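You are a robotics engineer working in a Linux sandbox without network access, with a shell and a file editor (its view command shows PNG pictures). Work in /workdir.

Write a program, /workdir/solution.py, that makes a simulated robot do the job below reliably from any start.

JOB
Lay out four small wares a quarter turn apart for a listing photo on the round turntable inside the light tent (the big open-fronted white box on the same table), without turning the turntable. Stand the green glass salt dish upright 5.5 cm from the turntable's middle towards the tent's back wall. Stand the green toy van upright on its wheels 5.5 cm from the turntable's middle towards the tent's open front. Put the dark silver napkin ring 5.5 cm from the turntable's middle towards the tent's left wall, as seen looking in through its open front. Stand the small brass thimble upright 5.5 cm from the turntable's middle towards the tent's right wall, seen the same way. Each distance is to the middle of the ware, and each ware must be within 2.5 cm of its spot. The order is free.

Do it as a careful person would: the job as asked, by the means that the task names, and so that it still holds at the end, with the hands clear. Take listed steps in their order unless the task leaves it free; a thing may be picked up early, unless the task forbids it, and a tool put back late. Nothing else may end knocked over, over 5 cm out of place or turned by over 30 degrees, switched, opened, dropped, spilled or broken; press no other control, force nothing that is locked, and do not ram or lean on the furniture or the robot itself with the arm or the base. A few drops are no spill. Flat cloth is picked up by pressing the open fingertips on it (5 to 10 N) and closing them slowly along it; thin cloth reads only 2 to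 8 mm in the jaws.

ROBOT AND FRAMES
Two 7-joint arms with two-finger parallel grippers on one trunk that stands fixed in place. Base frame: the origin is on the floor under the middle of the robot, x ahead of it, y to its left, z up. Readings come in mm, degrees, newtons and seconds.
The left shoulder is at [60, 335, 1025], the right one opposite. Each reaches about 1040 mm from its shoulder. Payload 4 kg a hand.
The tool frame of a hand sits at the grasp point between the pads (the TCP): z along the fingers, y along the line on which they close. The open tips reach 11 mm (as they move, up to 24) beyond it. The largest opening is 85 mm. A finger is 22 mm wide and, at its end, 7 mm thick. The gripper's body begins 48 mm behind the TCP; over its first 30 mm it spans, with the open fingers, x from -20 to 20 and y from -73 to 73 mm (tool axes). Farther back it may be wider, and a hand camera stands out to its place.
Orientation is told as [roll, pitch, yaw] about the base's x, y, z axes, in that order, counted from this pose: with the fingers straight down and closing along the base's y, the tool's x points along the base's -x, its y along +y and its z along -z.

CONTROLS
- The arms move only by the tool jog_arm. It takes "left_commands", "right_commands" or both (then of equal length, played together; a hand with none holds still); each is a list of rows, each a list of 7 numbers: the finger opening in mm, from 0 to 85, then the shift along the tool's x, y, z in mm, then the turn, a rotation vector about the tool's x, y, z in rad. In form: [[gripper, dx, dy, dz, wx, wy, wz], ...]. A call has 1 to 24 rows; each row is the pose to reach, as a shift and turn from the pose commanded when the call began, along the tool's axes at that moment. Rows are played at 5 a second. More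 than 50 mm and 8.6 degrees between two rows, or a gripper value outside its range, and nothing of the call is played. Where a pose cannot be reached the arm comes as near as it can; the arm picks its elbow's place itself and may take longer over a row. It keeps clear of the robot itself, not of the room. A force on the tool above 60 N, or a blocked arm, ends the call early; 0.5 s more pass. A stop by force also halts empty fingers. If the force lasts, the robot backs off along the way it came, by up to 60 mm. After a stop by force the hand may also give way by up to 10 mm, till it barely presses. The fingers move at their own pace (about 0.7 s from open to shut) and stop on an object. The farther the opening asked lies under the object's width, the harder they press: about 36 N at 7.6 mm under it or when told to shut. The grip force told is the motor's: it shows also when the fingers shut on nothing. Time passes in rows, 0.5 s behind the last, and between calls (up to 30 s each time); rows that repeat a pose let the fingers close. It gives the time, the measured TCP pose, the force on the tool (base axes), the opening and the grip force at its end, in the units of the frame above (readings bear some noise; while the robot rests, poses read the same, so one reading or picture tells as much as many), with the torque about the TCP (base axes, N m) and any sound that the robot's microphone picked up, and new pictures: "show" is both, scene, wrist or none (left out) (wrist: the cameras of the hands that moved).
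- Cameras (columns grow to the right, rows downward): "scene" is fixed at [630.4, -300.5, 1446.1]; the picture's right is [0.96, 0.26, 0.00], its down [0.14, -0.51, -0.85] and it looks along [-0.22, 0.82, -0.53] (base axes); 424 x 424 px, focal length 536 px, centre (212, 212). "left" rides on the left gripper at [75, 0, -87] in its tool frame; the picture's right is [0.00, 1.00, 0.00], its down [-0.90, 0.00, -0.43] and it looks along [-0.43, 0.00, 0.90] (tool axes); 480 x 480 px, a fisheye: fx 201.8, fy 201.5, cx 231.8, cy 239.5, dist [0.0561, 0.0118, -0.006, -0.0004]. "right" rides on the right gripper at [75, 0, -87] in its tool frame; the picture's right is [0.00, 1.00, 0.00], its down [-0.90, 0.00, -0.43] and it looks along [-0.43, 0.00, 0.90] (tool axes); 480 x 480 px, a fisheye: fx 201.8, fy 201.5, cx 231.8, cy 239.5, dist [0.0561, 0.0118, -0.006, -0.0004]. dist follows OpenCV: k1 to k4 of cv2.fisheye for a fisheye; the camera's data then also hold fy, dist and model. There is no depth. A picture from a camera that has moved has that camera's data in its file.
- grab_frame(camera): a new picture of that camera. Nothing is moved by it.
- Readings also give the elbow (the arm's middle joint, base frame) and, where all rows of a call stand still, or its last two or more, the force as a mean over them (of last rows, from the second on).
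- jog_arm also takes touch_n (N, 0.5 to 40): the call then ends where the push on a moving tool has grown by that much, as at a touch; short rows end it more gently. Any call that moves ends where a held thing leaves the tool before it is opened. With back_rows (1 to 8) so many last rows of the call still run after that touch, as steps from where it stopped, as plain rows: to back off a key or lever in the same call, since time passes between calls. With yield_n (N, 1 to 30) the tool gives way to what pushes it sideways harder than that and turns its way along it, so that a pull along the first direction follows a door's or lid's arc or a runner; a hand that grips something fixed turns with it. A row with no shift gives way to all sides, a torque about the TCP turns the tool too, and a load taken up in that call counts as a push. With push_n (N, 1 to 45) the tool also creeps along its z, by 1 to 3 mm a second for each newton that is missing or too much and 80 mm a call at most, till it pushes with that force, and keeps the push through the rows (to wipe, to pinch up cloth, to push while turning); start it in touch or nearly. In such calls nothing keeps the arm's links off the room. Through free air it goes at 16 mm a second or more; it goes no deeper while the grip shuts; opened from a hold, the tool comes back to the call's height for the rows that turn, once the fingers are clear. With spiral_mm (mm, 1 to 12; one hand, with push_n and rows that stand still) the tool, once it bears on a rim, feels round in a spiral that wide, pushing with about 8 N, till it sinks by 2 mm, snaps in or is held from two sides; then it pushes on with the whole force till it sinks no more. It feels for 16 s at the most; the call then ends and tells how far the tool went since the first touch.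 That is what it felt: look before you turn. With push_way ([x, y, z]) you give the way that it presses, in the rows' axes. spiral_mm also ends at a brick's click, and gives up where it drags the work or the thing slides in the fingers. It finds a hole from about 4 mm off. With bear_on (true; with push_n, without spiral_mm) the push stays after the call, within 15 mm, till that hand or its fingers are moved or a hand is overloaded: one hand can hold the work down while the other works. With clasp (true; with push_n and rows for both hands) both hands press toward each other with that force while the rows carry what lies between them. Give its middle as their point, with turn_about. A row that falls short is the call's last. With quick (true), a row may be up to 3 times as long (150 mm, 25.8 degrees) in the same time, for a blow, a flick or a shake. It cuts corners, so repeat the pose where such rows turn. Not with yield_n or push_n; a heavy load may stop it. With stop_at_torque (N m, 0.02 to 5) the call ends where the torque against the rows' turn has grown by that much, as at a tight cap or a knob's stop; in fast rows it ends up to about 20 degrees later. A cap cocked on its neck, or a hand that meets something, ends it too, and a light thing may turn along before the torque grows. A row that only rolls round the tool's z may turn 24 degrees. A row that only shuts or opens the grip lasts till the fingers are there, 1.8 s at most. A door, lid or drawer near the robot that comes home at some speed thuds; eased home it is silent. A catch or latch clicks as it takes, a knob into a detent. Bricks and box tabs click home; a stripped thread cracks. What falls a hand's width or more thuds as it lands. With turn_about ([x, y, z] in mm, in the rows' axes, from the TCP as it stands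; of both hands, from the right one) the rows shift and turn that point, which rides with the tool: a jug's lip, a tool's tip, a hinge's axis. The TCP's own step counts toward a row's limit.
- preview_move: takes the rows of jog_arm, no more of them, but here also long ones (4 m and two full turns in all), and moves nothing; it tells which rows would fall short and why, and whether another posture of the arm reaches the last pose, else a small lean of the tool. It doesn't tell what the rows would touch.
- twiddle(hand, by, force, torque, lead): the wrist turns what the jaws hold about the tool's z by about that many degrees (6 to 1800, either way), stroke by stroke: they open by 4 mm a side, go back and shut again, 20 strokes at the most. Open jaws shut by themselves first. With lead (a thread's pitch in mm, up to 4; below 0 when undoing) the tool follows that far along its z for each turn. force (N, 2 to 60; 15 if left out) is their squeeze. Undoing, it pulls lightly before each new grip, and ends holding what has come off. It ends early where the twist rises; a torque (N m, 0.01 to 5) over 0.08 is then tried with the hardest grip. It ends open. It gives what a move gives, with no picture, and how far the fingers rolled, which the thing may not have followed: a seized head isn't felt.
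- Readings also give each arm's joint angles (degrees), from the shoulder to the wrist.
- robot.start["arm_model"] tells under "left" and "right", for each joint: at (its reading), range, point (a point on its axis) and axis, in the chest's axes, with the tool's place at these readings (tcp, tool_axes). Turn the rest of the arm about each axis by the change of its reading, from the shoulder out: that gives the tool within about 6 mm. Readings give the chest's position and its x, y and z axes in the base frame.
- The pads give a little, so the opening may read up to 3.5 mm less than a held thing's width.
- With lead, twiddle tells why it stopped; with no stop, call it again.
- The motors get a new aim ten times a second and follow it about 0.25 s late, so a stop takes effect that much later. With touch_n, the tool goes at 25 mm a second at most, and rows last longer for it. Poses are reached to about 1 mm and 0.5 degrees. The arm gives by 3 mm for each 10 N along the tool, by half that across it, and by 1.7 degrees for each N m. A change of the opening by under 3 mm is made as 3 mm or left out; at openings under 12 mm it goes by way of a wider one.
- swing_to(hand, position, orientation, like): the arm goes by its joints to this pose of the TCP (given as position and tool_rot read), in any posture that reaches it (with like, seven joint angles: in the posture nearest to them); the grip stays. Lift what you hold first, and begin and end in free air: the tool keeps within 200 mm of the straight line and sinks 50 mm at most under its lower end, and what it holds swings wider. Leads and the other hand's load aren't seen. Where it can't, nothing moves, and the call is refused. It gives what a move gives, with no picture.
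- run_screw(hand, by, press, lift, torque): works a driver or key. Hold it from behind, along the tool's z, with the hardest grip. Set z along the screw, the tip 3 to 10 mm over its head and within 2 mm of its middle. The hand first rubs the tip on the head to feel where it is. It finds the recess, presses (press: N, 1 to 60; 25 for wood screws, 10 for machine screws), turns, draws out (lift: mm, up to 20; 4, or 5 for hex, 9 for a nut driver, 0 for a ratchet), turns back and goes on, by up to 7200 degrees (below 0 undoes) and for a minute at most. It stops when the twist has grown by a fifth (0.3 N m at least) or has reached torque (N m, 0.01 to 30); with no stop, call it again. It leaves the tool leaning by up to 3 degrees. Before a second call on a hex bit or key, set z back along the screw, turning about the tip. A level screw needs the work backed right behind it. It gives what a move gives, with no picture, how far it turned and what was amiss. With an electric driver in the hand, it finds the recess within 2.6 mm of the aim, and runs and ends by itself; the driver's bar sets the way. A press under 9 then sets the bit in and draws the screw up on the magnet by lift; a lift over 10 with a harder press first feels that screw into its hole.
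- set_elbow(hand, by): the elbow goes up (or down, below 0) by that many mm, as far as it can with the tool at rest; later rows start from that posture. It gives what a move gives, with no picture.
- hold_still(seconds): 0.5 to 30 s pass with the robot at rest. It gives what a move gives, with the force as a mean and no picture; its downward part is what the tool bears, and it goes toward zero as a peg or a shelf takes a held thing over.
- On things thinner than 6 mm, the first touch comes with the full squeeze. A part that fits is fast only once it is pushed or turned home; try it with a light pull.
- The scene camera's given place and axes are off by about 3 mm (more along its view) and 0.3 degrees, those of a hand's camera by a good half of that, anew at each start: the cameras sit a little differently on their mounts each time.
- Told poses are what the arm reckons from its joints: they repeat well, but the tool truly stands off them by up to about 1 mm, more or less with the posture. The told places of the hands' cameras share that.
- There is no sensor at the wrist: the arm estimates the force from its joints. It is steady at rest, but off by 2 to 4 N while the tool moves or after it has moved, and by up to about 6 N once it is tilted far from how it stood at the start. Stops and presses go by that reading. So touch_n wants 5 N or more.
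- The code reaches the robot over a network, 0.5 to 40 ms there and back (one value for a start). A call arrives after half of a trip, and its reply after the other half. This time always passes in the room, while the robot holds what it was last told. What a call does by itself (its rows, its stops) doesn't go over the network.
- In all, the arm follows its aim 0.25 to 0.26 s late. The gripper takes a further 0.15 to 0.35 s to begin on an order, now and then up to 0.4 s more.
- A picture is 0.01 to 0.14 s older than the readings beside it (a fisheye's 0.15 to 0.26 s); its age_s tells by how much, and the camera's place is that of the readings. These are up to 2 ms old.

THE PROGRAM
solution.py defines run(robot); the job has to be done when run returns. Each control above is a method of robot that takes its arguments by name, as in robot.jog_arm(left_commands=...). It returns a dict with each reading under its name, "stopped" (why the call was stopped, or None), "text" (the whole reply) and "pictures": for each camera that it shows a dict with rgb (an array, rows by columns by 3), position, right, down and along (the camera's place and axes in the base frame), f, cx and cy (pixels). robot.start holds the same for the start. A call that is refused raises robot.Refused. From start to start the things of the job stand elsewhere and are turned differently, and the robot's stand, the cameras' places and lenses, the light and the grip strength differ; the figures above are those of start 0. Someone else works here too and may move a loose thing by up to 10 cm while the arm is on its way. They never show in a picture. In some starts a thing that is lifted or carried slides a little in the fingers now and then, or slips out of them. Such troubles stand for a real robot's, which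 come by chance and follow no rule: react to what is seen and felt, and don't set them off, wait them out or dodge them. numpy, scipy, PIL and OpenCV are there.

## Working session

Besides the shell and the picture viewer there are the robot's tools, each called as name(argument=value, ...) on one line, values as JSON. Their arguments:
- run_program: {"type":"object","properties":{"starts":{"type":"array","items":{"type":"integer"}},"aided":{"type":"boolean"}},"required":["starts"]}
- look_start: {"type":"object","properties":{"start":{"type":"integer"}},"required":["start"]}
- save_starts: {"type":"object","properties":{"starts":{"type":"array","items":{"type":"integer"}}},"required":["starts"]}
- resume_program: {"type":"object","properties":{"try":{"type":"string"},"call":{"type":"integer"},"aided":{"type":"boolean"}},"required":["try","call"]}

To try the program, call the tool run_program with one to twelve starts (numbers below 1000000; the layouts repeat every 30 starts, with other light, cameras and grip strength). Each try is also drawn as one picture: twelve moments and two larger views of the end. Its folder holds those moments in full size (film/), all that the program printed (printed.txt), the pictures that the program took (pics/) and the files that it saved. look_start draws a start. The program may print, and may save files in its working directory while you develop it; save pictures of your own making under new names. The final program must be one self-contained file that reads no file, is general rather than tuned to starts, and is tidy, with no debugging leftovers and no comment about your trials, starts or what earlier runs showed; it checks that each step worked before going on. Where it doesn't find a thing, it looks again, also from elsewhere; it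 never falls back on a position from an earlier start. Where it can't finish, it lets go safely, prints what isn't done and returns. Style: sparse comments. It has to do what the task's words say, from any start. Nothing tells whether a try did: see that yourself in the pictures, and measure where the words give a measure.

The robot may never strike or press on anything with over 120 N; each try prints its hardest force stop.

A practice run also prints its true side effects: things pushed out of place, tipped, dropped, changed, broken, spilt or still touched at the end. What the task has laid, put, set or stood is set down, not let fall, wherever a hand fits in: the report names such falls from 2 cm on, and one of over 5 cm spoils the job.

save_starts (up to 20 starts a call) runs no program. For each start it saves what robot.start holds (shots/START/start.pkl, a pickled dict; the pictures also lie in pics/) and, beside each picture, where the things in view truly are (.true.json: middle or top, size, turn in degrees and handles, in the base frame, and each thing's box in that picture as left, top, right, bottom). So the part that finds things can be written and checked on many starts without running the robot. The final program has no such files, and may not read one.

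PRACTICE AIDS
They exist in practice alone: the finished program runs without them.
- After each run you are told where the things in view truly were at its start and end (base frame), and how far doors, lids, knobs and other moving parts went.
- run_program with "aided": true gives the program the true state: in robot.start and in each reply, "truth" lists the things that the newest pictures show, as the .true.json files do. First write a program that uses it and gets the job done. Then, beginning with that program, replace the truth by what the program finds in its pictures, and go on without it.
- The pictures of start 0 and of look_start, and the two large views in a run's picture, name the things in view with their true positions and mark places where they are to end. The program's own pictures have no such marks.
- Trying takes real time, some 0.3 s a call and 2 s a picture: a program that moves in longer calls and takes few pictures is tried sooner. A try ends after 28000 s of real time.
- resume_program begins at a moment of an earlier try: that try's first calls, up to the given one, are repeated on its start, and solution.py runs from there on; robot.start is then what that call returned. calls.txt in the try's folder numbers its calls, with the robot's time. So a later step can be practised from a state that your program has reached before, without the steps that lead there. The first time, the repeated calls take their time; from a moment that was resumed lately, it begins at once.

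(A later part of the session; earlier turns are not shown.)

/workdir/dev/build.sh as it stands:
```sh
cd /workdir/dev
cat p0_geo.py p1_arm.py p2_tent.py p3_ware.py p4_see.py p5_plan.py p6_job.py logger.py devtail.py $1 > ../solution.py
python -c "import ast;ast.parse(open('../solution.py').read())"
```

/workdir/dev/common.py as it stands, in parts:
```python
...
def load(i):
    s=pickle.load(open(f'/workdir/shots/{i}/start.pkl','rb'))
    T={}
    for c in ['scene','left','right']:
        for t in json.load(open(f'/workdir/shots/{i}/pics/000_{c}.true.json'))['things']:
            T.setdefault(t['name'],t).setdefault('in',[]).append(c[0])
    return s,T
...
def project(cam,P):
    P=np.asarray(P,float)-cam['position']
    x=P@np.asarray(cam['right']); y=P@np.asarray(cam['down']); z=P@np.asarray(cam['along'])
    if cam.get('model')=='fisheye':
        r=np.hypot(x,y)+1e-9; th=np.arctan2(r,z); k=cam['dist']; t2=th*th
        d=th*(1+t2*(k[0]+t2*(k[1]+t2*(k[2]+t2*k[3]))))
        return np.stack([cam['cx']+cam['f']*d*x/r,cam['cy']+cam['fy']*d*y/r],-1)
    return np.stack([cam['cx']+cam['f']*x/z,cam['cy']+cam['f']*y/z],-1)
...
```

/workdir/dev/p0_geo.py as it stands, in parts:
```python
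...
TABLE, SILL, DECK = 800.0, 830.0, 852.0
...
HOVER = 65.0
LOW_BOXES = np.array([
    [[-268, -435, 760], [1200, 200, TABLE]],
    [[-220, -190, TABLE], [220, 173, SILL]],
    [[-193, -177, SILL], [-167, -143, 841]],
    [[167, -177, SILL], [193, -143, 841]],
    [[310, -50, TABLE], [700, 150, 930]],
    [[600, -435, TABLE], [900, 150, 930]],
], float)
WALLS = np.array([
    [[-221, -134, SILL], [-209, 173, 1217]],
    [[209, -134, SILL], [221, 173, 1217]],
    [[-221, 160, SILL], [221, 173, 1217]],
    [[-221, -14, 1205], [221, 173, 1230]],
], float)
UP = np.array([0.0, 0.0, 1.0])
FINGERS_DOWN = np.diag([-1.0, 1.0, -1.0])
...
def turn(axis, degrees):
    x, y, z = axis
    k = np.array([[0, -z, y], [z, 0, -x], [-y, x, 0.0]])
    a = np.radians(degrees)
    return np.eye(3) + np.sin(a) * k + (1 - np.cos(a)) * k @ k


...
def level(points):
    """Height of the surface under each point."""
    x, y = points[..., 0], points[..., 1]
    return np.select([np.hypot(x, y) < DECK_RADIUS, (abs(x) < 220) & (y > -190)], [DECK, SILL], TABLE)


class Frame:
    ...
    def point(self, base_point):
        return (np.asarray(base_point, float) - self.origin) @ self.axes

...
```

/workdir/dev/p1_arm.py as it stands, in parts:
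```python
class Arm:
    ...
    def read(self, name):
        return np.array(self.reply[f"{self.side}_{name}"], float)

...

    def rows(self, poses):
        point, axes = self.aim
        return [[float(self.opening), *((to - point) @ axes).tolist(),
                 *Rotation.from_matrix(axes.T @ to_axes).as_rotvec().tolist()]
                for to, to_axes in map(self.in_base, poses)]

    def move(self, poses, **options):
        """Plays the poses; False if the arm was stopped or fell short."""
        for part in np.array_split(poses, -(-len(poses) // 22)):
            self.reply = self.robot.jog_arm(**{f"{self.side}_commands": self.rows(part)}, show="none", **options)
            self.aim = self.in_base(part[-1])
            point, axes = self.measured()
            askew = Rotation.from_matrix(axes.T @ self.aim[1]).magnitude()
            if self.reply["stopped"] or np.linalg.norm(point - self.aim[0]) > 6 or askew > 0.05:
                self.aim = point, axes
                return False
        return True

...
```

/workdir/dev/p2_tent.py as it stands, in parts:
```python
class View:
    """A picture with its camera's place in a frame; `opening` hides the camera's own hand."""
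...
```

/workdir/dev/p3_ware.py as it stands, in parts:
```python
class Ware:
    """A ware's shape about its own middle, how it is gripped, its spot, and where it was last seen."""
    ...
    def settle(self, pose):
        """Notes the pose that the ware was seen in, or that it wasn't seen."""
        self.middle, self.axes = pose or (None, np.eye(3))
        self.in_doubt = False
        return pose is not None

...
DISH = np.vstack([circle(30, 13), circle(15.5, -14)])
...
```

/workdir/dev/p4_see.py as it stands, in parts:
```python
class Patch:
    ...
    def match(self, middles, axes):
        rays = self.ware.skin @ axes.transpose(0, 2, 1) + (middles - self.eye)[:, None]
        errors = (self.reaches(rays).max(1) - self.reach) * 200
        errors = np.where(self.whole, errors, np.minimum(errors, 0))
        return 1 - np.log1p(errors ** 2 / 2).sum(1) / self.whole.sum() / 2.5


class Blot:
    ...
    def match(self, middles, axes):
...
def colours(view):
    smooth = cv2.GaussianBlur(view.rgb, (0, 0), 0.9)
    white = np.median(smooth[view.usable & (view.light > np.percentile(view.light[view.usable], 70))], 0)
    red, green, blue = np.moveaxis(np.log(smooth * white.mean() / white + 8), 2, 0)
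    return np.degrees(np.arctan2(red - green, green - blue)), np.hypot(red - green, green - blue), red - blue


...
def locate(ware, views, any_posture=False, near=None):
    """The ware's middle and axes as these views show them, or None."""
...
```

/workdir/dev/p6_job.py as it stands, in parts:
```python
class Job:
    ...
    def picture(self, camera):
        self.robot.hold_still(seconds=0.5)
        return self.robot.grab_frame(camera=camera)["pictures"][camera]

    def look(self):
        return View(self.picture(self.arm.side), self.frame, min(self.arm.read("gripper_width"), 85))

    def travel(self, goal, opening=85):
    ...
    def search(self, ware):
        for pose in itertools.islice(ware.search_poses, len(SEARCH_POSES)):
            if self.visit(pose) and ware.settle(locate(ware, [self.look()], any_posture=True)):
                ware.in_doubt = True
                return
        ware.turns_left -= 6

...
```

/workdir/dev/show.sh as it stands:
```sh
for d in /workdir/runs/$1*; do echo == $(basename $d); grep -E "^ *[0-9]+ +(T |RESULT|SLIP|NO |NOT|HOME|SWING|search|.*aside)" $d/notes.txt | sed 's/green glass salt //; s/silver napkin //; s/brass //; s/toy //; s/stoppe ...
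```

run_program(starts=[230,231,232,233,234,235,236,237,238,239])

```text
start 230: the program ran to its end; ended at 126 s after 92 calls; force stops 0; side effects: none; picture: runs/022_start230/film.png
truly, at the start (base frame, mm): glass salt dish middle [379.0, 451.0, 814.0], turned 135.0 degrees; photo turntable top top [672.0, 643.0, 852.0], turned -45.0 degrees; silver napkin ring middle [467.0, 435.0, 812.0], turned 46.0 degrees; brass thimble middle [455.0, 262.0, 812.0], turned 102.0 degrees; toy van middle [619.0, 318.0, 817.0], turned -135.0 degrees; photo turntable middle [672.0, 643.0, 842.0], turned to -0.0 degrees (shut 0.0, open 180.0); tent light switch middle [432.0, 658.0, 836.0], turned to -7.0 degrees (shut -7.0, open 7.0); light tent middle [665.0, 637.0, 1015.0], turned -45.0 degrees; turntable switch middle [686.0, 403.0, 836.0], turned to -7.0 degrees (shut -7.0, open 7.0)
truly, at the end (base frame, mm): glass salt dish middle [708.0, 682.0, 866.0], turned 72.0 degrees; photo turntable top top [672.0, 643.0, 852.0], turned -45.0 degrees; silver napkin ring middle [632.0, 683.0, 864.0], turned 46.0 degrees; brass thimble middle [709.0, 605.0, 864.0], turned 110.0 degrees; toy van middle [631.0, 605.0, 869.0], turned -135.0 degrees; photo turntable middle [672.0, 643.0, 842.0], turned to -0.0 degrees (shut 0.0, open 180.0); turntable switch middle [686.0, 403.0, 836.0], turned to -7.0 degrees (shut -7.0, open 7.0); tent light switch middle [432.0, 658.0, 836.0], turned to -7.0 degrees (shut -7.0, open 7.0); light tent middle [665.0, 637.0, 1015.0], turned -45.0 degrees
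truly, parts that move: photo turntable turns from 0 (shut) to 180 (open) degrees: -0 at the start, -0 to -0 on the way, -0 at the end; tent light switch turns from -7 (shut) to 7 (open) degrees: -7 at the start, -7 to -7 on the way, -7 at the end; turntable switch turns from -7 (shut) to 7 (open) degrees: -7 at the start, -7 to -7 on the way, -7 at the end; ultraviolet box lid turns from 0 (shut) to 100 (open) degrees: -0 at the start, -0 to -0 on the way, -0 at the end; ultraviolet box power switch turns from -7 (shut) to 7 (open) degrees: -7 at the start, -7 to -7 on the way, -7 at the end
All four wares are on their spots.

start 231: the program ran to its end; ended at 120 s after 84 calls; force stops 0; side effects: none; picture: runs/022_start231/film.png
truly, at the start (base frame, mm): glass salt dish middle [300.0, 454.0, 814.0], turned -46.0 degrees; photo turntable top top [672.0, 643.0, 852.0], turned -45.0 degrees; silver napkin ring middle [391.0, 395.0, 812.0], turned -56.0 degrees; brass thimble middle [496.0, 383.0, 812.0], turned -156.0 degrees; toy van middle [585.0, 349.0, 817.0], turned -135.0 degrees; photo turntable middle [672.0, 643.0, 842.0], turned to -0.0 degrees (shut 0.0, open 180.0); tent light switch middle [432.0, 658.0, 836.0], turned to -7.0 degrees (shut -7.0, open 7.0); light tent middle [665.0, 637.0, 1015.0], turned -45.0 degrees; turntable switch middle [686.0, 403.0, 836.0], turned to -7.0 degrees (shut -7.0, open 7.0)
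truly, at the end (base frame, mm): glass salt dish middle [714.0, 683.0, 866.0], turned -136.0 degrees; photo turntable top top [672.0, 643.0, 852.0], turned -45.0 degrees; silver napkin ring middle [636.0, 682.0, 864.0], turned -101.0 degrees; brass thimble middle [714.0, 604.0, 864.0], turned -156.0 degrees; toy van middle [636.0, 604.0, 869.0], turned -135.0 degrees; photo turntable middle [672.0, 643.0, 842.0], turned to -0.0 degrees (shut 0.0, open 180.0); turntable switch middle [686.0, 403.0, 836.0], turned to -7.0 degrees (shut -7.0, open 7.0); tent light switch middle [432.0, 658.0, 836.0], turned to -7.0 degrees (shut -7.0, open 7.0); light tent middle [665.0, 637.0, 1015.0], turned -45.0 degrees
truly, parts that move: photo turntable turns from 0 (shut) to 180 (open) degrees: -0 at the start, -0 to -0 on the way, -0 at the end; tent light switch turns from -7 (shut) to 7 (open) degrees: -7 at the start, -7 to -7 on the way, -7 at the end; turntable switch turns from -7 (shut) to 7 (open) degrees: -7 at the start, -7 to -7 on the way, -7 at the end; ultraviolet box power switch turns from -7 (shut) to 7 (open) degrees: -7 at the start, -7 to -7 on the way, -7 at the end; ultraviolet box lid turns from 0 (shut) to 100 (open) degrees: -0 at the start, -0 to -0 on the way, -0 at the end
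All four wares are on their spots.

start 232: the program ran to its end; ended at 186 s after 118 calls; force stops 0; side effects: none; picture: runs/022_start232/film.png
truly, at the start (base frame, mm): glass salt dish middle [336.0, 562.0, 814.0], turned -48.0 degrees; photo turntable top top [672.0, 643.0, 852.0], turned -45.0 degrees; silver napkin ring middle [472.0, 404.0, 812.0], turned -48.0 degrees; brass thimble middle [522.0, 264.0, 812.0], turned -98.0 degrees; toy van middle [554.0, 198.0, 817.0], turned -135.0 degrees; photo turntable middle [672.0, 643.0, 842.0], turned to -0.0 degrees (shut 0.0, open 180.0); tent light switch middle [432.0, 658.0, 836.0], turned to -7.0 degrees (shut -7.0, open 7.0); light tent middle [665.0, 637.0, 1015.0], turned -45.0 degrees; turntable switch middle [686.0, 403.0, 836.0], turned to -7.0 degrees (shut -7.0, open 7.0)
truly, at the end (base frame, mm): glass salt dish middle [710.0, 683.0, 866.0], turned -115.0 degrees; photo turntable top top [672.0, 643.0, 852.0], turned -45.0 degrees; silver napkin ring middle [632.0, 682.0, 864.0], turned -48.0 degrees; brass thimble middle [710.0, 605.0, 864.0], turned -82.0 degrees; toy van middle [632.0, 604.0, 869.0], turned -135.0 degrees; photo turntable middle [672.0, 643.0, 842.0], turned to 0.1 degrees (shut 0.0, open 180.0); turntable switch middle [686.0, 403.0, 836.0], turned to -7.0 degrees (shut -7.0, open 7.0); tent light switch middle [432.0, 658.0, 836.0], turned to -7.0 degrees (shut -7.0, open 7.0); light tent middle [665.0, 637.0, 1015.0], turned -45.0 degrees
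truly, parts that move: photo turntable turns from 0 (shut) to 180 (open) degrees: -0 at the start, -0 to 0.2 on the way, 0.1 at the end; tent light switch turns from -7 (shut) to 7 (open) degrees: -7 at the start, -7 to -7 on the way, -7 at the end; turntable switch turns from -7 (shut) to 7 (open) degrees: -7 at the start, -7 to -7 on the way, -7 at the end; ultraviolet box power switch turns from -7 (shut) to 7 (open) degrees: -7 at the start, -7 to -7 on the way, -7 at the end; ultraviolet box lid turns from 0 (shut) to 100 (open) degrees: -0 at the start, -0 to -0 on the way, -0 at the end
All four wares are on their spots.

start 233: the program ran to its end; ended at 138 s after 100 calls; force stops 0; side effects: none; picture: runs/022_start233/film.png
truly, at the start (base frame, mm): glass salt dish middle [360.0, 515.0, 814.0], turned -137.0 degrees; photo turntable top top [636.0, 608.0, 852.0], turned -45.0 degrees; silver napkin ring middle [470.0, 407.0, 812.0], turned 41.0 degrees; brass thimble middle [716.0, 170.0, 812.0], turned 36.0 degrees; toy van middle [453.0, 236.0, 817.0], turned -135.0 degrees; photo turntable middle [636.0, 608.0, 842.0], turned to -0.0 degrees (shut 0.0, open 180.0); tent light switch middle [396.0, 622.0, 836.0], turned to -7.0 degrees (shut -7.0, open 7.0); light tent middle [630.0, 602.0, 1015.0], turned -45.0 degrees; turntable switch middle [651.0, 368.0, 836.0], turned to -7.0 degrees (shut -7.0, open 7.0)
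truly, at the end (base frame, mm): glass salt dish middle [672.0, 648.0, 866.0], turned 168.0 degrees; photo turntable top top [636.0, 608.0, 852.0], turned -44.0 degrees; silver napkin ring middle [595.0, 648.0, 864.0], turned 41.0 degrees; brass thimble middle [674.0, 571.0, 864.0], turned 36.0 degrees; toy van middle [595.0, 570.0, 869.0], turned -135.0 degrees; photo turntable middle [636.0, 608.0, 842.0], turned to 0.6 degrees (shut 0.0, open 180.0); turntable switch middle [651.0, 368.0, 836.0], turned to -7.0 degrees (shut -7.0, open 7.0); tent light switch middle [396.0, 622.0, 836.0], turned to -7.0 degrees (shut -7.0, open 7.0); light tent middle [630.0, 602.0, 1015.0], turned -45.0 degrees
truly, parts that move: photo turntable turns from 0 (shut) to 180 (open) degrees: -0 at the start, -0 to 0.6 on the way, 0.6 at the end; tent light switch turns from -7 (shut) to 7 (open) degrees: -7 at the start, -7 to -7 on the way, -7 at the end; turntable switch turns from -7 (shut) to 7 (open) degrees: -7 at the start, -7 to -7 on the way, -7 at the end; ultraviolet box lid turns from 0 (shut) to 100 (open) degrees: -0 at the start, -0 to -0 on the way, -0 at the end; ultraviolet box power switch turns from -7 (shut) to 7 (open) degrees: -7 at the start, -7 to -7 on the way, -7 at the end
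All four wares are on their spots.

start 234: the program ran to its end; ended at 188 s after 137 calls; force stops 0; side effects: none; picture: runs/022_start234/film.png
truly, at the start (base frame, mm): glass salt dish middle [506.0, -364.0, 814.0], turned 135.0 degrees; photo turntable top top [643.0, -672.0, 852.0], turned -135.0 degrees; silver napkin ring middle [363.0, -443.0, 812.0], turned -51.0 degrees; brass thimble middle [410.0, -489.0, 812.0], turned -118.0 degrees; toy van middle [243.0, -511.0, 817.0], turned 135.0 degrees; photo turntable middle [643.0, -672.0, 842.0], turned to -0.0 degrees (shut 0.0, open 180.0); turntable switch middle [403.0, -686.0, 836.0], turned to -7.0 degrees (shut -7.0, open 7.0); microwave timer dial middle [645.0, 159.0, 949.0], turned to -0.0 degrees (shut 0.0, open 300.0); light tent middle [637.0, -665.0, 1015.0], turned -135.0 degrees; tent light switch middle [658.0, -432.0, 836.0], turned to -7.0 degrees (shut -7.0, open 7.0); ultraviolet box power switch middle [360.0, -897.0, 860.0], turned to -7.0 degrees (shut -7.0, open 7.0); microwave door middle [502.0, 341.0, 993.0], turned to 0.0 degrees (shut 0.0, open 100.0)
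truly, at the end (base frame, mm): glass salt dish middle [685.0, -712.0, 866.0], turned 121.0 degrees; photo turntable top top [643.0, -672.0, 852.0], turned -135.0 degrees; silver napkin ring middle [684.0, -634.0, 864.0], turned 9.0 degrees; brass thimble middle [607.0, -713.0, 864.0], turned -88.0 degrees; toy van middle [609.0, -634.0, 869.0], turned 135.0 degrees; photo turntable middle [643.0, -672.0, 842.0], turned to -0.0 degrees (shut 0.0, open 180.0); turntable switch middle [403.0, -686.0, 836.0], turned to -7.0 degrees (shut -7.0, open 7.0); microwave timer dial middle [645.0, 159.0, 949.0], turned to -0.0 degrees (shut 0.0, open 300.0); tent light switch middle [658.0, -432.0, 836.0], turned to -7.0 degrees (shut -7.0, open 7.0); microwave door middle [502.0, 341.0, 993.0], turned to 0.0 degrees (shut 0.0, open 100.0); light tent middle [637.0, -665.0, 1015.0], turned -135.0 degrees
truly, parts that move: photo turntable turns from 0 (shut) to 180 (open) degrees: -0 at the start, -0 to -0 on the way, -0 at the end; turntable switch turns from -7 (shut) to 7 (open) degrees: -7 at the start, -7 to -7 on the way, -7 at the end; microwave timer dial turns from 0 (shut) to 300 (open) degrees: -0 at the start, -0 to -0 on the way, -0 at the end; tent light switch turns from -7 (shut) to 7 (open) degrees: -7 at the start, -7 to -7 on the way, -7 at the end; ultraviolet box power switch turns from -7 (shut) to 7 (open) degrees: -7 at the start, -7 to -7 on the way, -7 at the end; microwave door turns from 0 (shut) to 100 (open) degrees: 0 at the start, 0 to 0 on the way, 0 at the end
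All four wares are on their spots.

start 235: the program ran to its end; ended at 149 s after 110 calls; force stops 0; side effects: none; picture: runs/022_start235/film.png
truly, at the start (base frame, mm): glass salt dish middle [296.0, 465.0, 814.0], turned -47.0 degrees; photo turntable top top [636.0, 608.0, 852.0], turned -45.0 degrees; silver napkin ring middle [398.0, 336.0, 812.0], turned 129.0 degrees; brass thimble middle [607.0, 177.0, 812.0], turned -105.0 degrees; toy van middle [560.0, 328.0, 817.0], turned -135.0 degrees; photo turntable middle [636.0, 608.0, 842.0], turned to -0.0 degrees (shut 0.0, open 180.0); tent light switch middle [396.0, 622.0, 836.0], turned to -7.0 degrees (shut -7.0, open 7.0); light tent middle [630.0, 602.0, 1015.0], turned -45.0 degrees; turntable switch middle [651.0, 368.0, 836.0], turned to -7.0 degrees (shut -7.0, open 7.0)
truly, at the end (base frame, mm): glass salt dish middle [675.0, 648.0, 866.0], turned -139.0 degrees; photo turntable top top [636.0, 608.0, 852.0], turned -45.0 degrees; silver napkin ring middle [598.0, 649.0, 864.0], turned 100.0 degrees; brass thimble middle [675.0, 571.0, 864.0], turned -104.0 degrees; toy van middle [597.0, 572.0, 869.0], turned -135.0 degrees; photo turntable middle [636.0, 608.0, 842.0], turned to -0.1 degrees (shut 0.0, open 180.0); turntable switch middle [651.0, 368.0, 836.0], turned to -7.0 degrees (shut -7.0, open 7.0); tent light switch middle [396.0, 622.0, 836.0], turned to -7.0 degrees (shut -7.0, open 7.0); light tent middle [630.0, 602.0, 1015.0], turned -45.0 degrees
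truly, parts that move: photo turntable turns from 0 (shut) to 180 (open) degrees: -0 at the start, -0.1 to -0 on the way, -0.1 at the end; tent light switch turns from -7 (shut) to 7 (open) degrees: -7 at the start, -7 to -7 on the way, -7 at the end; turntable switch turns from -7 (shut) to 7 (open) degrees: -7 at the start, -7 to -7 on the way, -7 at the end; ultraviolet box power switch turns from -7 (shut) to 7 (open) degrees: -7 at the start, -7 to -7 on the way, -7 at the end; ultraviolet box lid turns from 0 (shut) to 100 (open) degrees: -0 at the start, -0 to -0 on the way, -0 at the end
All four wares are on their spots.

start 236: the program ran to its end; ended at 128 s after 85 calls; force stops 0; side effects: none; picture: runs/022_start236/film.png
truly, at the start (base frame, mm): glass salt dish middle [294.0, 591.0, 814.0], turned 46.0 degrees; photo turntable top top [636.0, 608.0, 852.0], turned -45.0 degrees; silver napkin ring middle [419.0, 378.0, 812.0], turned 143.0 degrees; brass thimble middle [529.0, 351.0, 812.0], turned 125.0 degrees; toy van middle [492.0, 204.0, 817.0], turned -135.0 degrees; photo turntable middle [636.0, 608.0, 842.0], turned to -0.0 degrees (shut 0.0, open 180.0); tent light switch middle [396.0, 622.0, 836.0], turned to -7.0 degrees (shut -7.0, open 7.0); light tent middle [630.0, 602.0, 1015.0], turned -45.0 degrees; turntable switch middle [651.0, 368.0, 836.0], turned to -7.0 degrees (shut -7.0, open 7.0)
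truly, at the end (base frame, mm): glass salt dish middle [678.0, 650.0, 866.0], turned -28.0 degrees; photo turntable top top [636.0, 608.0, 852.0], turned -45.0 degrees; silver napkin ring middle [600.0, 649.0, 864.0], turned 113.0 degrees; brass thimble middle [677.0, 571.0, 864.0], turned 124.0 degrees; toy van middle [598.0, 571.0, 869.0], turned -134.0 degrees; photo turntable middle [636.0, 608.0, 842.0], turned to -0.1 degrees (shut 0.0, open 180.0); turntable switch middle [651.0, 368.0, 836.0], turned to -7.0 degrees (shut -7.0, open 7.0); tent light switch middle [396.0, 622.0, 836.0], turned to -7.0 degrees (shut -7.0, open 7.0); light tent middle [630.0, 602.0, 1015.0], turned -45.0 degrees
truly, parts that move: photo turntable turns from 0 (shut) to 180 (open) degrees: -0 at the start, -0.1 to -0 on the way, -0.1 at the end; tent light switch turns from -7 (shut) to 7 (open) degrees: -7 at the start, -7 to -7 on the way, -7 at the end; turntable switch turns from -7 (shut) to 7 (open) degrees: -7 at the start, -7 to -7 on the way, -7 at the end; ultraviolet box power switch turns from -7 (shut) to 7 (open) degrees: -7 at the start, -7 to -7 on the way, -7 at the end; ultraviolet box lid turns from 0 (shut) to 100 (open) degrees: -0 at the start, -0 to -0 on the way, -0 at the end
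All four wares are on their spots.

start 237: the program ran to its end; ended at 118 s after 83 calls; force stops 0; side effects: none; picture: runs/022_start237/film.png
truly, at the start (base frame, mm): glass salt dish middle [457.0, -370.0, 814.0], turned -46.0 degrees; photo turntable top top [643.0, -743.0, 852.0], turned -135.0 degrees; silver napkin ring middle [444.0, -556.0, 812.0], turned -48.0 degrees; brass thimble middle [406.0, -624.0, 812.0], turned 48.0 degrees; toy van middle [303.0, -645.0, 817.0], turned 135.0 degrees; photo turntable middle [643.0, -743.0, 842.0], turned to -0.0 degrees (shut 0.0, open 180.0); microwave power dial middle [645.0, 88.0, 1046.0], turned to 180.0 degrees (shut 0.0, open 180.0); microwave timer dial middle [645.0, 88.0, 949.0], turned to -0.0 degrees (shut 0.0, open 300.0); microwave door middle [502.0, 270.0, 993.0], turned to 0.0 degrees (shut 0.0, open 100.0); tent light switch middle [658.0, -502.0, 836.0], turned to -7.0 degrees (shut -7.0, open 7.0); turntable switch middle [403.0, -757.0, 836.0], turned to -7.0 degrees (shut -7.0, open 7.0); light tent middle [637.0, -736.0, 1015.0], turned -135.0 degrees
truly, at the end (base frame, mm): glass salt dish middle [682.0, -782.0, 866.0], turned -29.0 degrees; photo turntable top top [643.0, -743.0, 852.0], turned -136.0 degrees; silver napkin ring middle [683.0, -705.0, 864.0], turned -48.0 degrees; brass thimble middle [604.0, -781.0, 864.0], turned 48.0 degrees; toy van middle [605.0, -704.0, 869.0], turned 135.0 degrees; photo turntable middle [643.0, -743.0, 842.0], turned to -0.5 degrees (shut 0.0, open 180.0); microwave power dial middle [645.0, 88.0, 1046.0], turned to 180.0 degrees (shut 0.0, open 180.0); turntable switch middle [403.0, -757.0, 836.0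], turned to -7.0 degrees (shut -7.0, open 7.0); microwave door middle [502.0, 270.0, 993.0], turned to 0.0 degrees (shut 0.0, open 100.0); tent light switch middle [658.0, -502.0, 836.0], turned to -7.0 degrees (shut -7.0, open 7.0); light tent middle [637.0, -736.0, 1015.0], turned -135.0 degrees
truly, parts that move: photo turntable turns from 0 (shut) to 180 (open) degrees: -0 at the start, -0.5 to -0 on the way, -0.5 at the end; microwave power dial turns from 0 (shut) to 180 (open) degrees: 180 at the start, 180 to 180 on the way, 180 at the end; microwave timer dial turns from 0 (shut) to 300 (open) degrees: -0 at the start, -0 to -0 on the way, -0 at the end; microwave door turns from 0 (shut) to 100 (open) degrees: 0 at the start, 0 to 0 on the way, 0 at the end; tent light switch turns from -7 (shut) to 7 (open) degrees: -7 at the start, -7 to -7 on the way, -7 at the end; turntable switch turns from -7 (shut) to 7 (open) degrees: -7 at the start, -7 to -7 on the way, -7 at the end; ultraviolet box power switch turns from -7 (shut) to 7 (open) degrees: -7 at the start, -7 to -7 on the way, -7 at the end
All four wares are on their spots.

start 238: the program ran to its end; ended at 125 s after 90 calls; force stops 0; side effects: none; picture: runs/022_start238/film.png
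truly, at the start (base frame, mm): glass salt dish middle [335.0, 461.0, 814.0], turned 49.0 degrees; photo turntable top top [672.0, 643.0, 852.0], turned -45.0 degrees; silver napkin ring middle [427.0, 444.0, 812.0], turned 42.0 degrees; brass thimble middle [417.0, 363.0, 812.0], turned -107.0 degrees; toy van middle [574.0, 376.0, 817.0], turned -135.0 degrees; photo turntable middle [672.0, 643.0, 842.0], turned to -0.0 degrees (shut 0.0, open 180.0); tent light switch middle [432.0, 658.0, 836.0], turned to -7.0 degrees (shut -7.0, open 7.0); light tent middle [665.0, 637.0, 1015.0], turned -45.0 degrees; turntable switch middle [686.0, 403.0, 836.0], turned to -7.0 degrees (shut -7.0, open 7.0)
truly, at the end (base frame, mm): glass salt dish middle [713.0, 684.0, 866.0], turned 1.0 degrees; photo turntable top top [672.0, 643.0, 852.0], turned -45.0 degrees; silver napkin ring middle [636.0, 685.0, 864.0], turned 12.0 degrees; brass thimble middle [714.0, 608.0, 864.0], turned -138.0 degrees; toy van middle [635.0, 607.0, 869.0], turned -135.0 degrees; photo turntable middle [672.0, 643.0, 842.0], turned to 0.0 degrees (shut 0.0, open 180.0); turntable switch middle [686.0, 403.0, 836.0], turned to -7.0 degrees (shut -7.0, open 7.0); tent light switch middle [432.0, 658.0, 836.0], turned to -7.0 degrees (shut -7.0, open 7.0); light tent middle [665.0, 637.0, 1015.0], turned -45.0 degrees
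truly, parts that move: photo turntable turns from 0 (shut) to 180 (open) degrees: -0 at the start, -0 to -0 on the way, 0 at the end; tent light switch turns from -7 (shut) to 7 (open) degrees: -7 at the start, -7 to -7 on the way, -7 at the end; turntable switch turns from -7 (shut) to 7 (open) degrees: -7 at the start, -7 to -7 on the way, -7 at the end; ultraviolet box lid turns from 0 (shut) to 100 (open) degrees: -0 at the start, -0 to -0 on the way, -0 at the end; ultraviolet box power switch turns from -7 (shut) to 7 (open) degrees: -7 at the start, -7 to -7 on the way, -7 at the end
All four wares are on their spots.

start 239: the program ran to its end; ended at 122 s after 84 calls; force stops 0; side effects: none; picture: runs/022_start239/film.png
truly, at the start (base frame, mm): glass salt dish middle [577.0, -382.0, 814.0], turned 46.0 degrees; photo turntable top top [608.0, -707.0, 852.0], turned -135.0 degrees; silver napkin ring middle [400.0, -461.0, 812.0], turned -133.0 degrees; brass thimble middle [143.0, -574.0, 812.0], turned -24.0 degrees; toy van middle [312.0, -619.0, 817.0], turned 135.0 degrees; photo turntable middle [608.0, -707.0, 842.0], turned to -0.0 degrees (shut 0.0, open 180.0); microwave power dial middle [609.0, 124.0, 1046.0], turned to 180.0 degrees (shut 0.0, open 180.0); microwave timer dial middle [609.0, 124.0, 949.0], turned to -0.0 degrees (shut 0.0, open 300.0); tent light switch middle [622.0, -467.0, 836.0], turned to -7.0 degrees (shut -7.0, open 7.0); microwave door middle [467.0, 306.0, 993.0], turned to 0.0 degrees (shut 0.0, open 100.0); light tent middle [602.0, -701.0, 1015.0], turned -135.0 degrees; turntable switch middle [368.0, -721.0, 836.0], turned to -7.0 degrees (shut -7.0, open 7.0)
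truly, at the end (base frame, mm): glass salt dish middle [647.0, -749.0, 866.0], turned 46.0 degrees; photo turntable top top [608.0, -707.0, 852.0], turned -135.0 degrees; silver napkin ring middle [648.0, -671.0, 864.0], turned -88.0 degrees; brass thimble middle [570.0, -749.0, 864.0], turned -128.0 degrees; toy van middle [569.0, -670.0, 869.0], turned 135.0 degrees; photo turntable middle [608.0, -707.0, 842.0], turned to 0.0 degrees (shut 0.0, open 180.0); turntable switch middle [368.0, -721.0, 836.0], turned to -7.0 degrees (shut -7.0, open 7.0); microwave door middle [467.0, 306.0, 993.0], turned to 0.0 degrees (shut 0.0, open 100.0); tent light switch middle [622.0, -467.0, 836.0], turned to -7.0 degrees (shut -7.0, open 7.0); light tent middle [602.0, -701.0, 1015.0], turned -135.0 degrees
truly, parts that move: photo turntable turns from 0 (shut) to 180 (open) degrees: -0 at the start, -0 to -0 on the way, 0 at the end; microwave power dial turns from 0 (shut) to 180 (open) degrees: 180 at the start, 180 to 180 on the way, 180 at the end; microwave timer dial turns from 0 (shut) to 300 (open) degrees: -0 at the start, -0 to -0 on the way, -0 at the end; tent light switch turns from -7 (shut) to 7 (open) degrees: -7 at the start, -7 to -7 on the way, -7 at the end; microwave door turns from 0 (shut) to 100 (open) degrees: 0 at the start, 0 to 0 on the way, 0 at the end; turntable switch turns from -7 (shut) to 7 (open) degrees: -7 at the start, -7 to -7 on the way, -7 at the end; ultraviolet box power switch turns from -7 (shut) to 7 (open) degrees: -7 at the start, -7 to -7 on the way, -7 at the end
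All four wares are on their spots.
```

```bash
cd /workdir/dev; sh show.sh 022 | tr '\n' ';' | sed 's/;==/\n==/g' | grep ";"; cat > t_hue.py <<'E'
import sys,glob,re
def note(*a): pass
for f in ['p0_geo','p1_arm','p2_tent','p3_ware','p4_see']: exec(open(f+'.py').read())
from common import *
rows=[]
for d in sorted(glob.glob('/workdir/runs/02[0-2]*')):
    n=int(d.split('start')[-1])
    ls=open(d+'/notes.txt').read().splitlines()
    tl=[l for l in ls if re.match(r' *\d+ tent',l)][-1]
    F=Frame(*np.array(re.search(r'\[(.*)\]',tl)[1].split(),float)); call=int(tl.split()[0])
    L=pickle.load(open(d+'/log.pkl','rb')); p=list(L[call][2]['pictures'].values())[0]; p['rgb']=cv2.imdecode(p['rgb'],1)
    v=View(p,F,85); hue,ch,_=colours(v); o=[n]
    loc=[l for l in ls if l.split()[:2]==[str(call),'locate']]
    for name,z in (('green glass',0),('yellow',0),('thimble',0),('van',8)):
        l=[l for l in loc if name in l]
        m=l and re.search(r'\(([-\d.]+), (\[.*?\])',l[0])
        if not m: o+=[None]; continue
        px=v.project(np.array(eval(m[2]))+(0,0,z)).round().astype(int); r=2 if name=='thimble' else 4
        o+=[(float(m[1]),int(np.median(hue[px[1]-r:px[1]+r+1,px[0]-r:px[0]+r+1])))]
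    o+=[re.search(r'\(([-\d.]+),',[l for l in loc if 'ring' in l][0])[1], tl.split()[-1][:4]]
    print(*o)
E
OMP_NUM_THREADS=1 python t_hue.py
```

```text
== 022_start232; 76 SLIP [47 -267 884 90 15.] 24.8 
== 022_start234; 93 SLIP [84 -318 861 180 15.] 25.7 ; 99 SWING [-143.9 13 -137.9 122 21.5 57.2 -48.8]
== 022_start239;
210 (0.98, -21) None (1.02, 17) (0.97, -54) 0.82 0.90
211 (0.93, -22) None (1.01, 18) (0.95, -52) 0.79 0.95
212 (0.95, -19) None (1.01, 18) (0.99, -49) 0.75 0.98
213 (0.96, -22) None (1.0, 18) (0.96, -52) 0.73 0.93
214 (0.98, -22) None (0.94, 18) (0.88, -53) 0.65 0.92
215 (0.95, -22) None (1.01, 18) (0.97, -52) 0.79 0.94
216 (0.99, -21) None (0.98, 18) (0.94, -53) 0.7 0.94
217 (0.96, -23) None (0.99, 18) (0.93, -52) 0.71 0.94
218 (0.98, -21) None (1.01, 18) (0.94, -51) 0.62 0.96
219 (0.98, -21) None (1.01, 16) (0.8, -51) 0.66 0.84
220 (0.95, -22) None (1.01, 19) (0.92, -52) 0.71 0.91
221 (0.97, -21) None (1.01, 18) (0.92, -56) 0.75 0.94
222 (0.99, -21) None (0.97, 17) (0.9, -52) 0.76 0.92
223 (1.0, -22) None (1.0, 17) (0.89, -51) 0.79 0.86
224 (0.97, -21) None (0.98, 18) (0.98, -49) 0.69 0.90
225 (0.95, -22) None (0.97, 17) (0.93, -52) 0.71 0.93
226 (1.0, -21) None (0.96, 18) (0.9, -53) 0.77 0.88
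227 (0.87, -20) None (0.99, 17) (0.91, -53) 0.76 0.76
228 (1.0, -22) None (1.0, 17) (0.98, -53) 0.75 0.90
229 (0.95, -23) None (0.96, 16) (0.7, -50) 0.6 0.88
230 (1.0, -23) (0.98, 0) (1.01, 18) (0.93, -52) 0.73 0.87
231 (0.99, -22) None (0.94, 16) (0.96, -54) 0.72 0.94
232 (0.95, -20) None (0.92, 18) (0.62, -53) 0.72 0.89
233 (0.99, -21) None (1.01, 17) (0.88, -52) 0.77 0.89
234 (0.97, -22) None (1.01, 18) (0.85, -53) 0.7 0.95
235 (0.99, -22) None (1.0, 17) (0.98, -53) 0.71 0.93
236 (0.95, -24) None (1.0, 17) (0.79, -51) 0.67 1.0
237 (1.0, -23) None (1.01, 18) (0.93, -53) 0.82 0.94
238 (0.98, -23) None (1.01, 18) (0.97, -53) 0.74 0.93
239 (0.97, -23) None (1.01, 18) (0.94, -52) 0.73 0.95
```

```bash
cd /workdir/dev; cat > t_yel.py <<'E'
import sys,glob,re
def note(*a): pass
for f in ['p0_geo','p1_arm','p2_tent','p3_ware','p4_see']: exec(open(f+'.py').read())
from common import *
Y=Ware("yellow dish", (0, 0), DISH, (-9, 7), [], 0, 0, ())
for d in sorted(glob.glob('/workdir/runs/02[0-2]*')):
    n=int(d.split('start')[-1])
    ls=open(d+'/notes.txt').read().splitlines()
    tl=[l for l in ls if re.match(r' *\d+ tent',l)][-1]
    F=Frame(*np.array(re.search(r'\[(.*)\]',tl)[1].split(),float))
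    L=pickle.load(open(d+'/log.pkl','rb')); hits=[]
    for i,(nm,k,r) in enumerate(L):
        for c,p in (r.get('pictures') or {}).items():
            p['rgb']=cv2.imdecode(p['rgb'],1)
            q=locate(Y,[View(p,F,min(r.get(c+'_gripper_width',85),85))])
            if q: hits.append(q[0].round().astype(int).tolist()[:2])
    T=load(n%30)[1]
    far=max((F.point(T[k]['centre'])[:2].round().astype(int).tolist() for k in ('brass thimble','toy van')))
    print(n,far,len(hits),hits[:1],np.ptp(hits,axis=0) if hits else '')
E
OMP_NUM_THREADS=1 python t_yel.py
```

```text
210 [112, -303] 2 [[387, -150]] [6 2]
211 [193, -310] 0 [] 
212 [357, -229] 3 [[479, -107]] [1 0]
213 [202, -416] 0 [] 
214 [184, -328] 0 [] 
215 [141, -358] 1 [[499, -86]] [0 0]
216 [199, -294] 11 [[380, -136]] [ 2 11]
217 [224, -369] 0 [] 
218 [340, -209] 20 [[474, -94]] [11 14]
219 [248, -397] 0 [] 
220 [86, -400] 1 [[406, -149]] [0 0]
221 [292, -196] 1 [[481, -99]] [0 0]
222 [239, -357] 8 [[388, -149]] [9 5]
223 [212, -378] 1 [[490, -96]] [0 0]
224 [256, -214] 4 [[452, -139]] [7 6]
225 [178, -342] 0 [] 
226 [176, -275] 0 [] 
227 [259, -117] 1 [[480, -88]] [0 0]
228 [143, -257] 2 [[398, -150]] [6 4]
229 [290, -387] 1 [[480, -186]] [0 0]
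230 [193, -266] 4 [[382, -150]] [4 5]
231 [144, -272] 2 [[383, -157]] [ 2 11]
232 [234, -397] 2 [[478, -103]] [1 9]
233 [369, -255] 3 [[479, -98]] [1 0]
234 [168, -402] 1 [[480, -97]] [0 0]
235 [286, -328] 4 [[448, -145]] [8 2]
236 [185, -392] 1 [[479, -98]] [0 0]
237 [172, -311] 1 [[443, -150]] [0 0]
238 [121, -263] 1 [[395, -147]] [0 0]
239 [232, -425] 3 [[439, -106]] [28 41]
```

```bash
cd /workdir/dev; cat t_sim.py
```

```text
import sys,time
from t_plan import *
def note(*a): pass
def put_arm(arm,pose,j):
    arm.aim=arm.in_base(np.array(pose,float)); arm.reply=dict(arm.reply); arm.reply[arm.side+'_joint angles']=j
def home(arm):
    put_arm(arm,HUB,arm.follow(ELBOW_UP,[np.array(HUB,float)]*3)[-1])
def rest(w,axes):
    g=axes[2]
    c=[(p[2]@g if not w.is_round else np.cos(np.arccos(p[2,2])-np.arccos(np.clip(g[2],-1,1))),k) for k,p in enumerate(w.postures)]
    p=w.postures[max(c)[1]]
    if w.is_round: return turn(UP,bearing(axes[:,2]))@p
    return Rotation.align_vectors([UP],[axes@p[2]])[0].as_matrix()@axes
def apply(arm,P,w,t):
    sp=hand_spheres(t.opening); r=P.route(arm.joints(),arm.pose(),raised(t.take,HOVER),sp)
    j=P.track(r[1],steps(raised(t.take,HOVER),[t.take]),sp); c=P.carry(j,w,t)
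    put_arm(arm,raised(t.put,HOVER),P.track(c[1],[t.put,raised(t.put,HOVER)],sp))
    w.axes=rest(w,t.axes); w.middle=np.array([*t.middle[:2],level(t.middle)+w.height(w.axes)]); w.laid=True
def solve(arm,W,P):
    W=list(W); log=[]
    while True:
        pend=[w for w in W if not w.is_done() and w.turns_left>0]
        if not pend: return all(w.is_done() for w in W),log
        w=pend[0]; w.turns_left-=1
        if arm.is_twisted(): home(arm)
        t=P.next_move(w)
        if t is None: home(arm); t=P.next_move(w)
        if t is None:
            w.turns_left-=3; w,t=P.make_room(w,W) or (w,None); W.append(W.pop(W.index(w))); log.append('A' if t else 'X')
            if not t and log[-2:]==['X','X']: return False,log
        if t: log.append(w.name[-4]+f'{t.take[4]:.0f}>{t.put[4]:.0f}'*(not is_upright(w.axes))); apply(arm,P,w,t)
def case(seed,mode):
    rng=np.random.default_rng(seed); lay=int(rng.choice([rng.integers(30),rng.choice([17,24,27,29])])); arm,W,P=setup(lay)
    k=rng.integers(4); w=W[k]
    for u in W[:k]: u.middle=np.array([*u.spot,DECK+u.half[2]]); u.laid=True; u.axes=np.eye(3)
    n=0 if mode=='up' else rng.choice(len(w.postures),p=np.r_[0.3,np.full(len(w.postures)-1,0.7/(len(w.postures)-1))])
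    while True:
        xy=np.array([rng.uniform(-250,400),rng.uniform(-425,-100)]) if mode=='up' else np.array([w.spot[0]+rng.normal()*50,rng.uniform(-330,60)])
        w.axes=turn(UP,rng.uniform(0,360))@w.postures[n]; w.middle=np.array([*xy,level(xy)+w.height(w.axes)]); c=w.corners()
        if furniture_gap(np.vstack([c,(c[:,None]*0.7+c*0.3).reshape(-1,3),(c[:,None]*0.5+c*0.5).reshape(-1,3)])).min()>-0.5 and box_gap(c,WALLS).min()>3 and on_table(c).all() and min(u.gap(c).min() for u in W if u is not w)>3 and (mode!='up' or level(xy)==TABLE): break
    d=f'{seed} lay{lay}{arm.side[0]} {w.name[-4:]} p{n} {w.middle.round().astype(int).tolist()} top{bearing(w.axes[:,2]):.0f} x{bearing(w.axes[:,0]):.0f}'
    return arm,W,P,w,d
def one(a):
    import signal,traceback
    def h(*_): raise TimeoutError
    signal.signal(signal.SIGALRM,h); signal.alarm(60); d=str(a); t0=time.time()
    try: arm,W,P,w,d=case(*a); ok,log=solve(arm,W,P)
    except Exception: ok,log=False,[traceback.format_exc()[-60:]]
    signal.alarm(0)
    return ok,d,' '.join(log),round(time.time()-t0)
if __name__=='__main__':
    from multiprocessing import Pool
    R=[]
    for r in Pool(2).imap_unordered(one,[(s,sys.argv[1]) for s in eval(sys.argv[2])],1):
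        R.append(r); print(*r,file=open("sim.txt","a"))
    print(sum(r[0] for r in R),len(R),'max time',max(r[3] for r in R))
    for r in R:
        if not r[0] or len(r[2].split())>7: print(*r)
```

```bash
cd /workdir/dev; python - <<'E'
s=open('t_sim.py').read()
s=s.replace("""    n=0 if mode=='up' else""","""    n=0 if mode in ('up','moved') else""")
s=s.replace("""    while True:
        xy=np.array""","""    start=w.middle[:2].copy(); yaw0=w.axes.copy()
    while True:
        xy=np.array""")
s=s.replace("""        w.axes=turn(UP,rng.uniform(0,360))@w.postures[n]; w.middle""","""        if mode=='moved': xy=start+(turn(UP,rng.uniform(0,360))@(rng.uniform(50,100),0,0))[:2]
        w.axes=yaw0 if mode=='moved' else turn(UP,rng.uniform(0,360))@w.postures[n]; w.middle""")
s=s.replace("(mode!='up' or level(xy)==TABLE)","(mode=='drop' or level(xy)==TABLE)")
s=s.replace("lay=int(rng.choice([rng.integers(30),rng.choice([17,24,27,29])]))","lay=seed%30 if mode=='moved' else int(rng.choice([rng.integers(30),rng.choice([17,24,27,29])]))")
open('t_sim.py','w').write(s)
s=open('p6_job.py').read()
s=s.replace('''        return View(self.picture(self.arm.side), self.frame, min(self.arm.read("gripper_width"), 85))
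''','''        view = View(self.picture(self.arm.side), self.frame, min(self.arm.read("gripper_width"), 85))
        bystander = locate(self.yellow_dish, [view])
        if bystander:
            self.yellow_dish.settle(bystander)
        return view
''')
open('p6_job.py','w').write(s)
E
rm sim.txt; OMP_NUM_THREADS=1 timeout 570 python t_sim.py moved "range(600)"; wc -l sim.txt
```

```text
599 600 max time 5
False 347 lay17r mble p0 [297, -24, 812] top0 x120 X   X X 4
600 sim.txt
```

```bash
cd /workdir/dev; python - <<'E'
s=open('p1_arm.py').read()
old=s[s.index('    def rows(self, poses):'):s.index('    def move(self')]
new='''    def rows(self, poses):
        """Rows for jog_arm, with up to two more in front if the hand stands askew."""
        point, axes = self.aim
        rows = [np.r_[(to - point) @ axes, Rotation.from_matrix(axes.T @ to_axes).as_rotvec()]
                for to, to_axes in map(self.in_base, poses)]
        lead_in = np.linspace(0, rows[0], 2 + min(2, int(np.linalg.norm(rows[0][3:]) / 0.145)))[1:-1]
        return [[float(self.opening), *row.tolist()] for row in (*lead_in, *rows)]

'''
open('p1_arm.py','w').write(s.replace(old,new))
s=open('p0_geo.py').read()
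old=s[s.index('LOW_BOXES = '):s.index('UP = np.array')]
new='''LOW_BOXES = np.array([
    [[-268, -435, 760], [1200, 200, TABLE]],  # table
    [[-220, -190, TABLE], [220, 173, SILL]],  # tent's floor and sill
    [[-193, -177, SILL], [-167, -143, 841]],  # switches
    [[167, -177, SILL], [193, -143, 841]],
    [[310, -50, TABLE], [700, 150, 930]],  # equipment beside the tent
    [[600, -435, TABLE], [900, 150, 930]],
], float)
WALLS = np.array([
    [[-221, -134, SILL], [-209, 173, 1217]],
    [[209, -134, SILL], [221, 173, 1217]],
    [[-221, 160, SILL], [221, 173, 1217]],
    [[-221, -14, 1205], [221, 173, 1230]],
], float)
'''
open('p0_geo.py','w').write(s.replace(old,new))
E
cat > final.sh <<'E'
cd /workdir/dev
cat p0_geo.py p1_arm.py p2_tent.py p3_ware.py p4_see.py p5_plan.py p6_job.py | grep -v '^ *note(' > ../solution.py
python -c "import ast;ast.parse(open('../solution.py').read())"
E
sh final.sh; cd ..; wc -l solution.py; awk 'length>120 {print FILENAME": "FNR": "length}' solution.py; grep -n "note\|open(\|#" solution.py; python -m pyflakes solution.py 2>&1 | head; python - <<'E'
import ast,re,collections
src=open('/workdir/solution.py').read(); t=ast.parse(src)
names=[n.name for n in ast.walk(t) if isinstance(n,(ast.FunctionDef,ast.ClassDef))]
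names+=[x.id for n in t.body if isinstance(n,ast.Assign) for tg in n.targets for x in ast.walk(tg) if isinstance(x,ast.Name)]
names+=[n.attr for n in ast.walk(t) if isinstance(n,ast.Attribute) and isinstance(n.ctx,ast.Store)]
print([n for n in set(names) if len(re.findall(r'\b'+n+r'\b',src))<2])
E
```

```text
1123 solution.py
solution.py: 695: 123
solution.py: 718: 123
solution.py: 811: 122
solution.py: 925: 125
20:    [[-268, -435, 760], [1200, 200, TABLE]],  # table
21:    [[-220, -190, TABLE], [220, 173, SILL]],  # tent's floor and sill
22:    [[-193, -177, SILL], [-167, -143, 841]],  # switches
24:    [[310, -50, TABLE], [700, 150, 930]],  # equipment beside the tent
530:        # any straight edge would pass for one end of a ring that lies on its side
549:    if ware.hues[0] > 0:  # brass is too like the wooden floor, so only its part against the table counts
963:        """Looks at an upright ware again and notes where it is now."""
python3.13: No module named pyflakes
['run']
```

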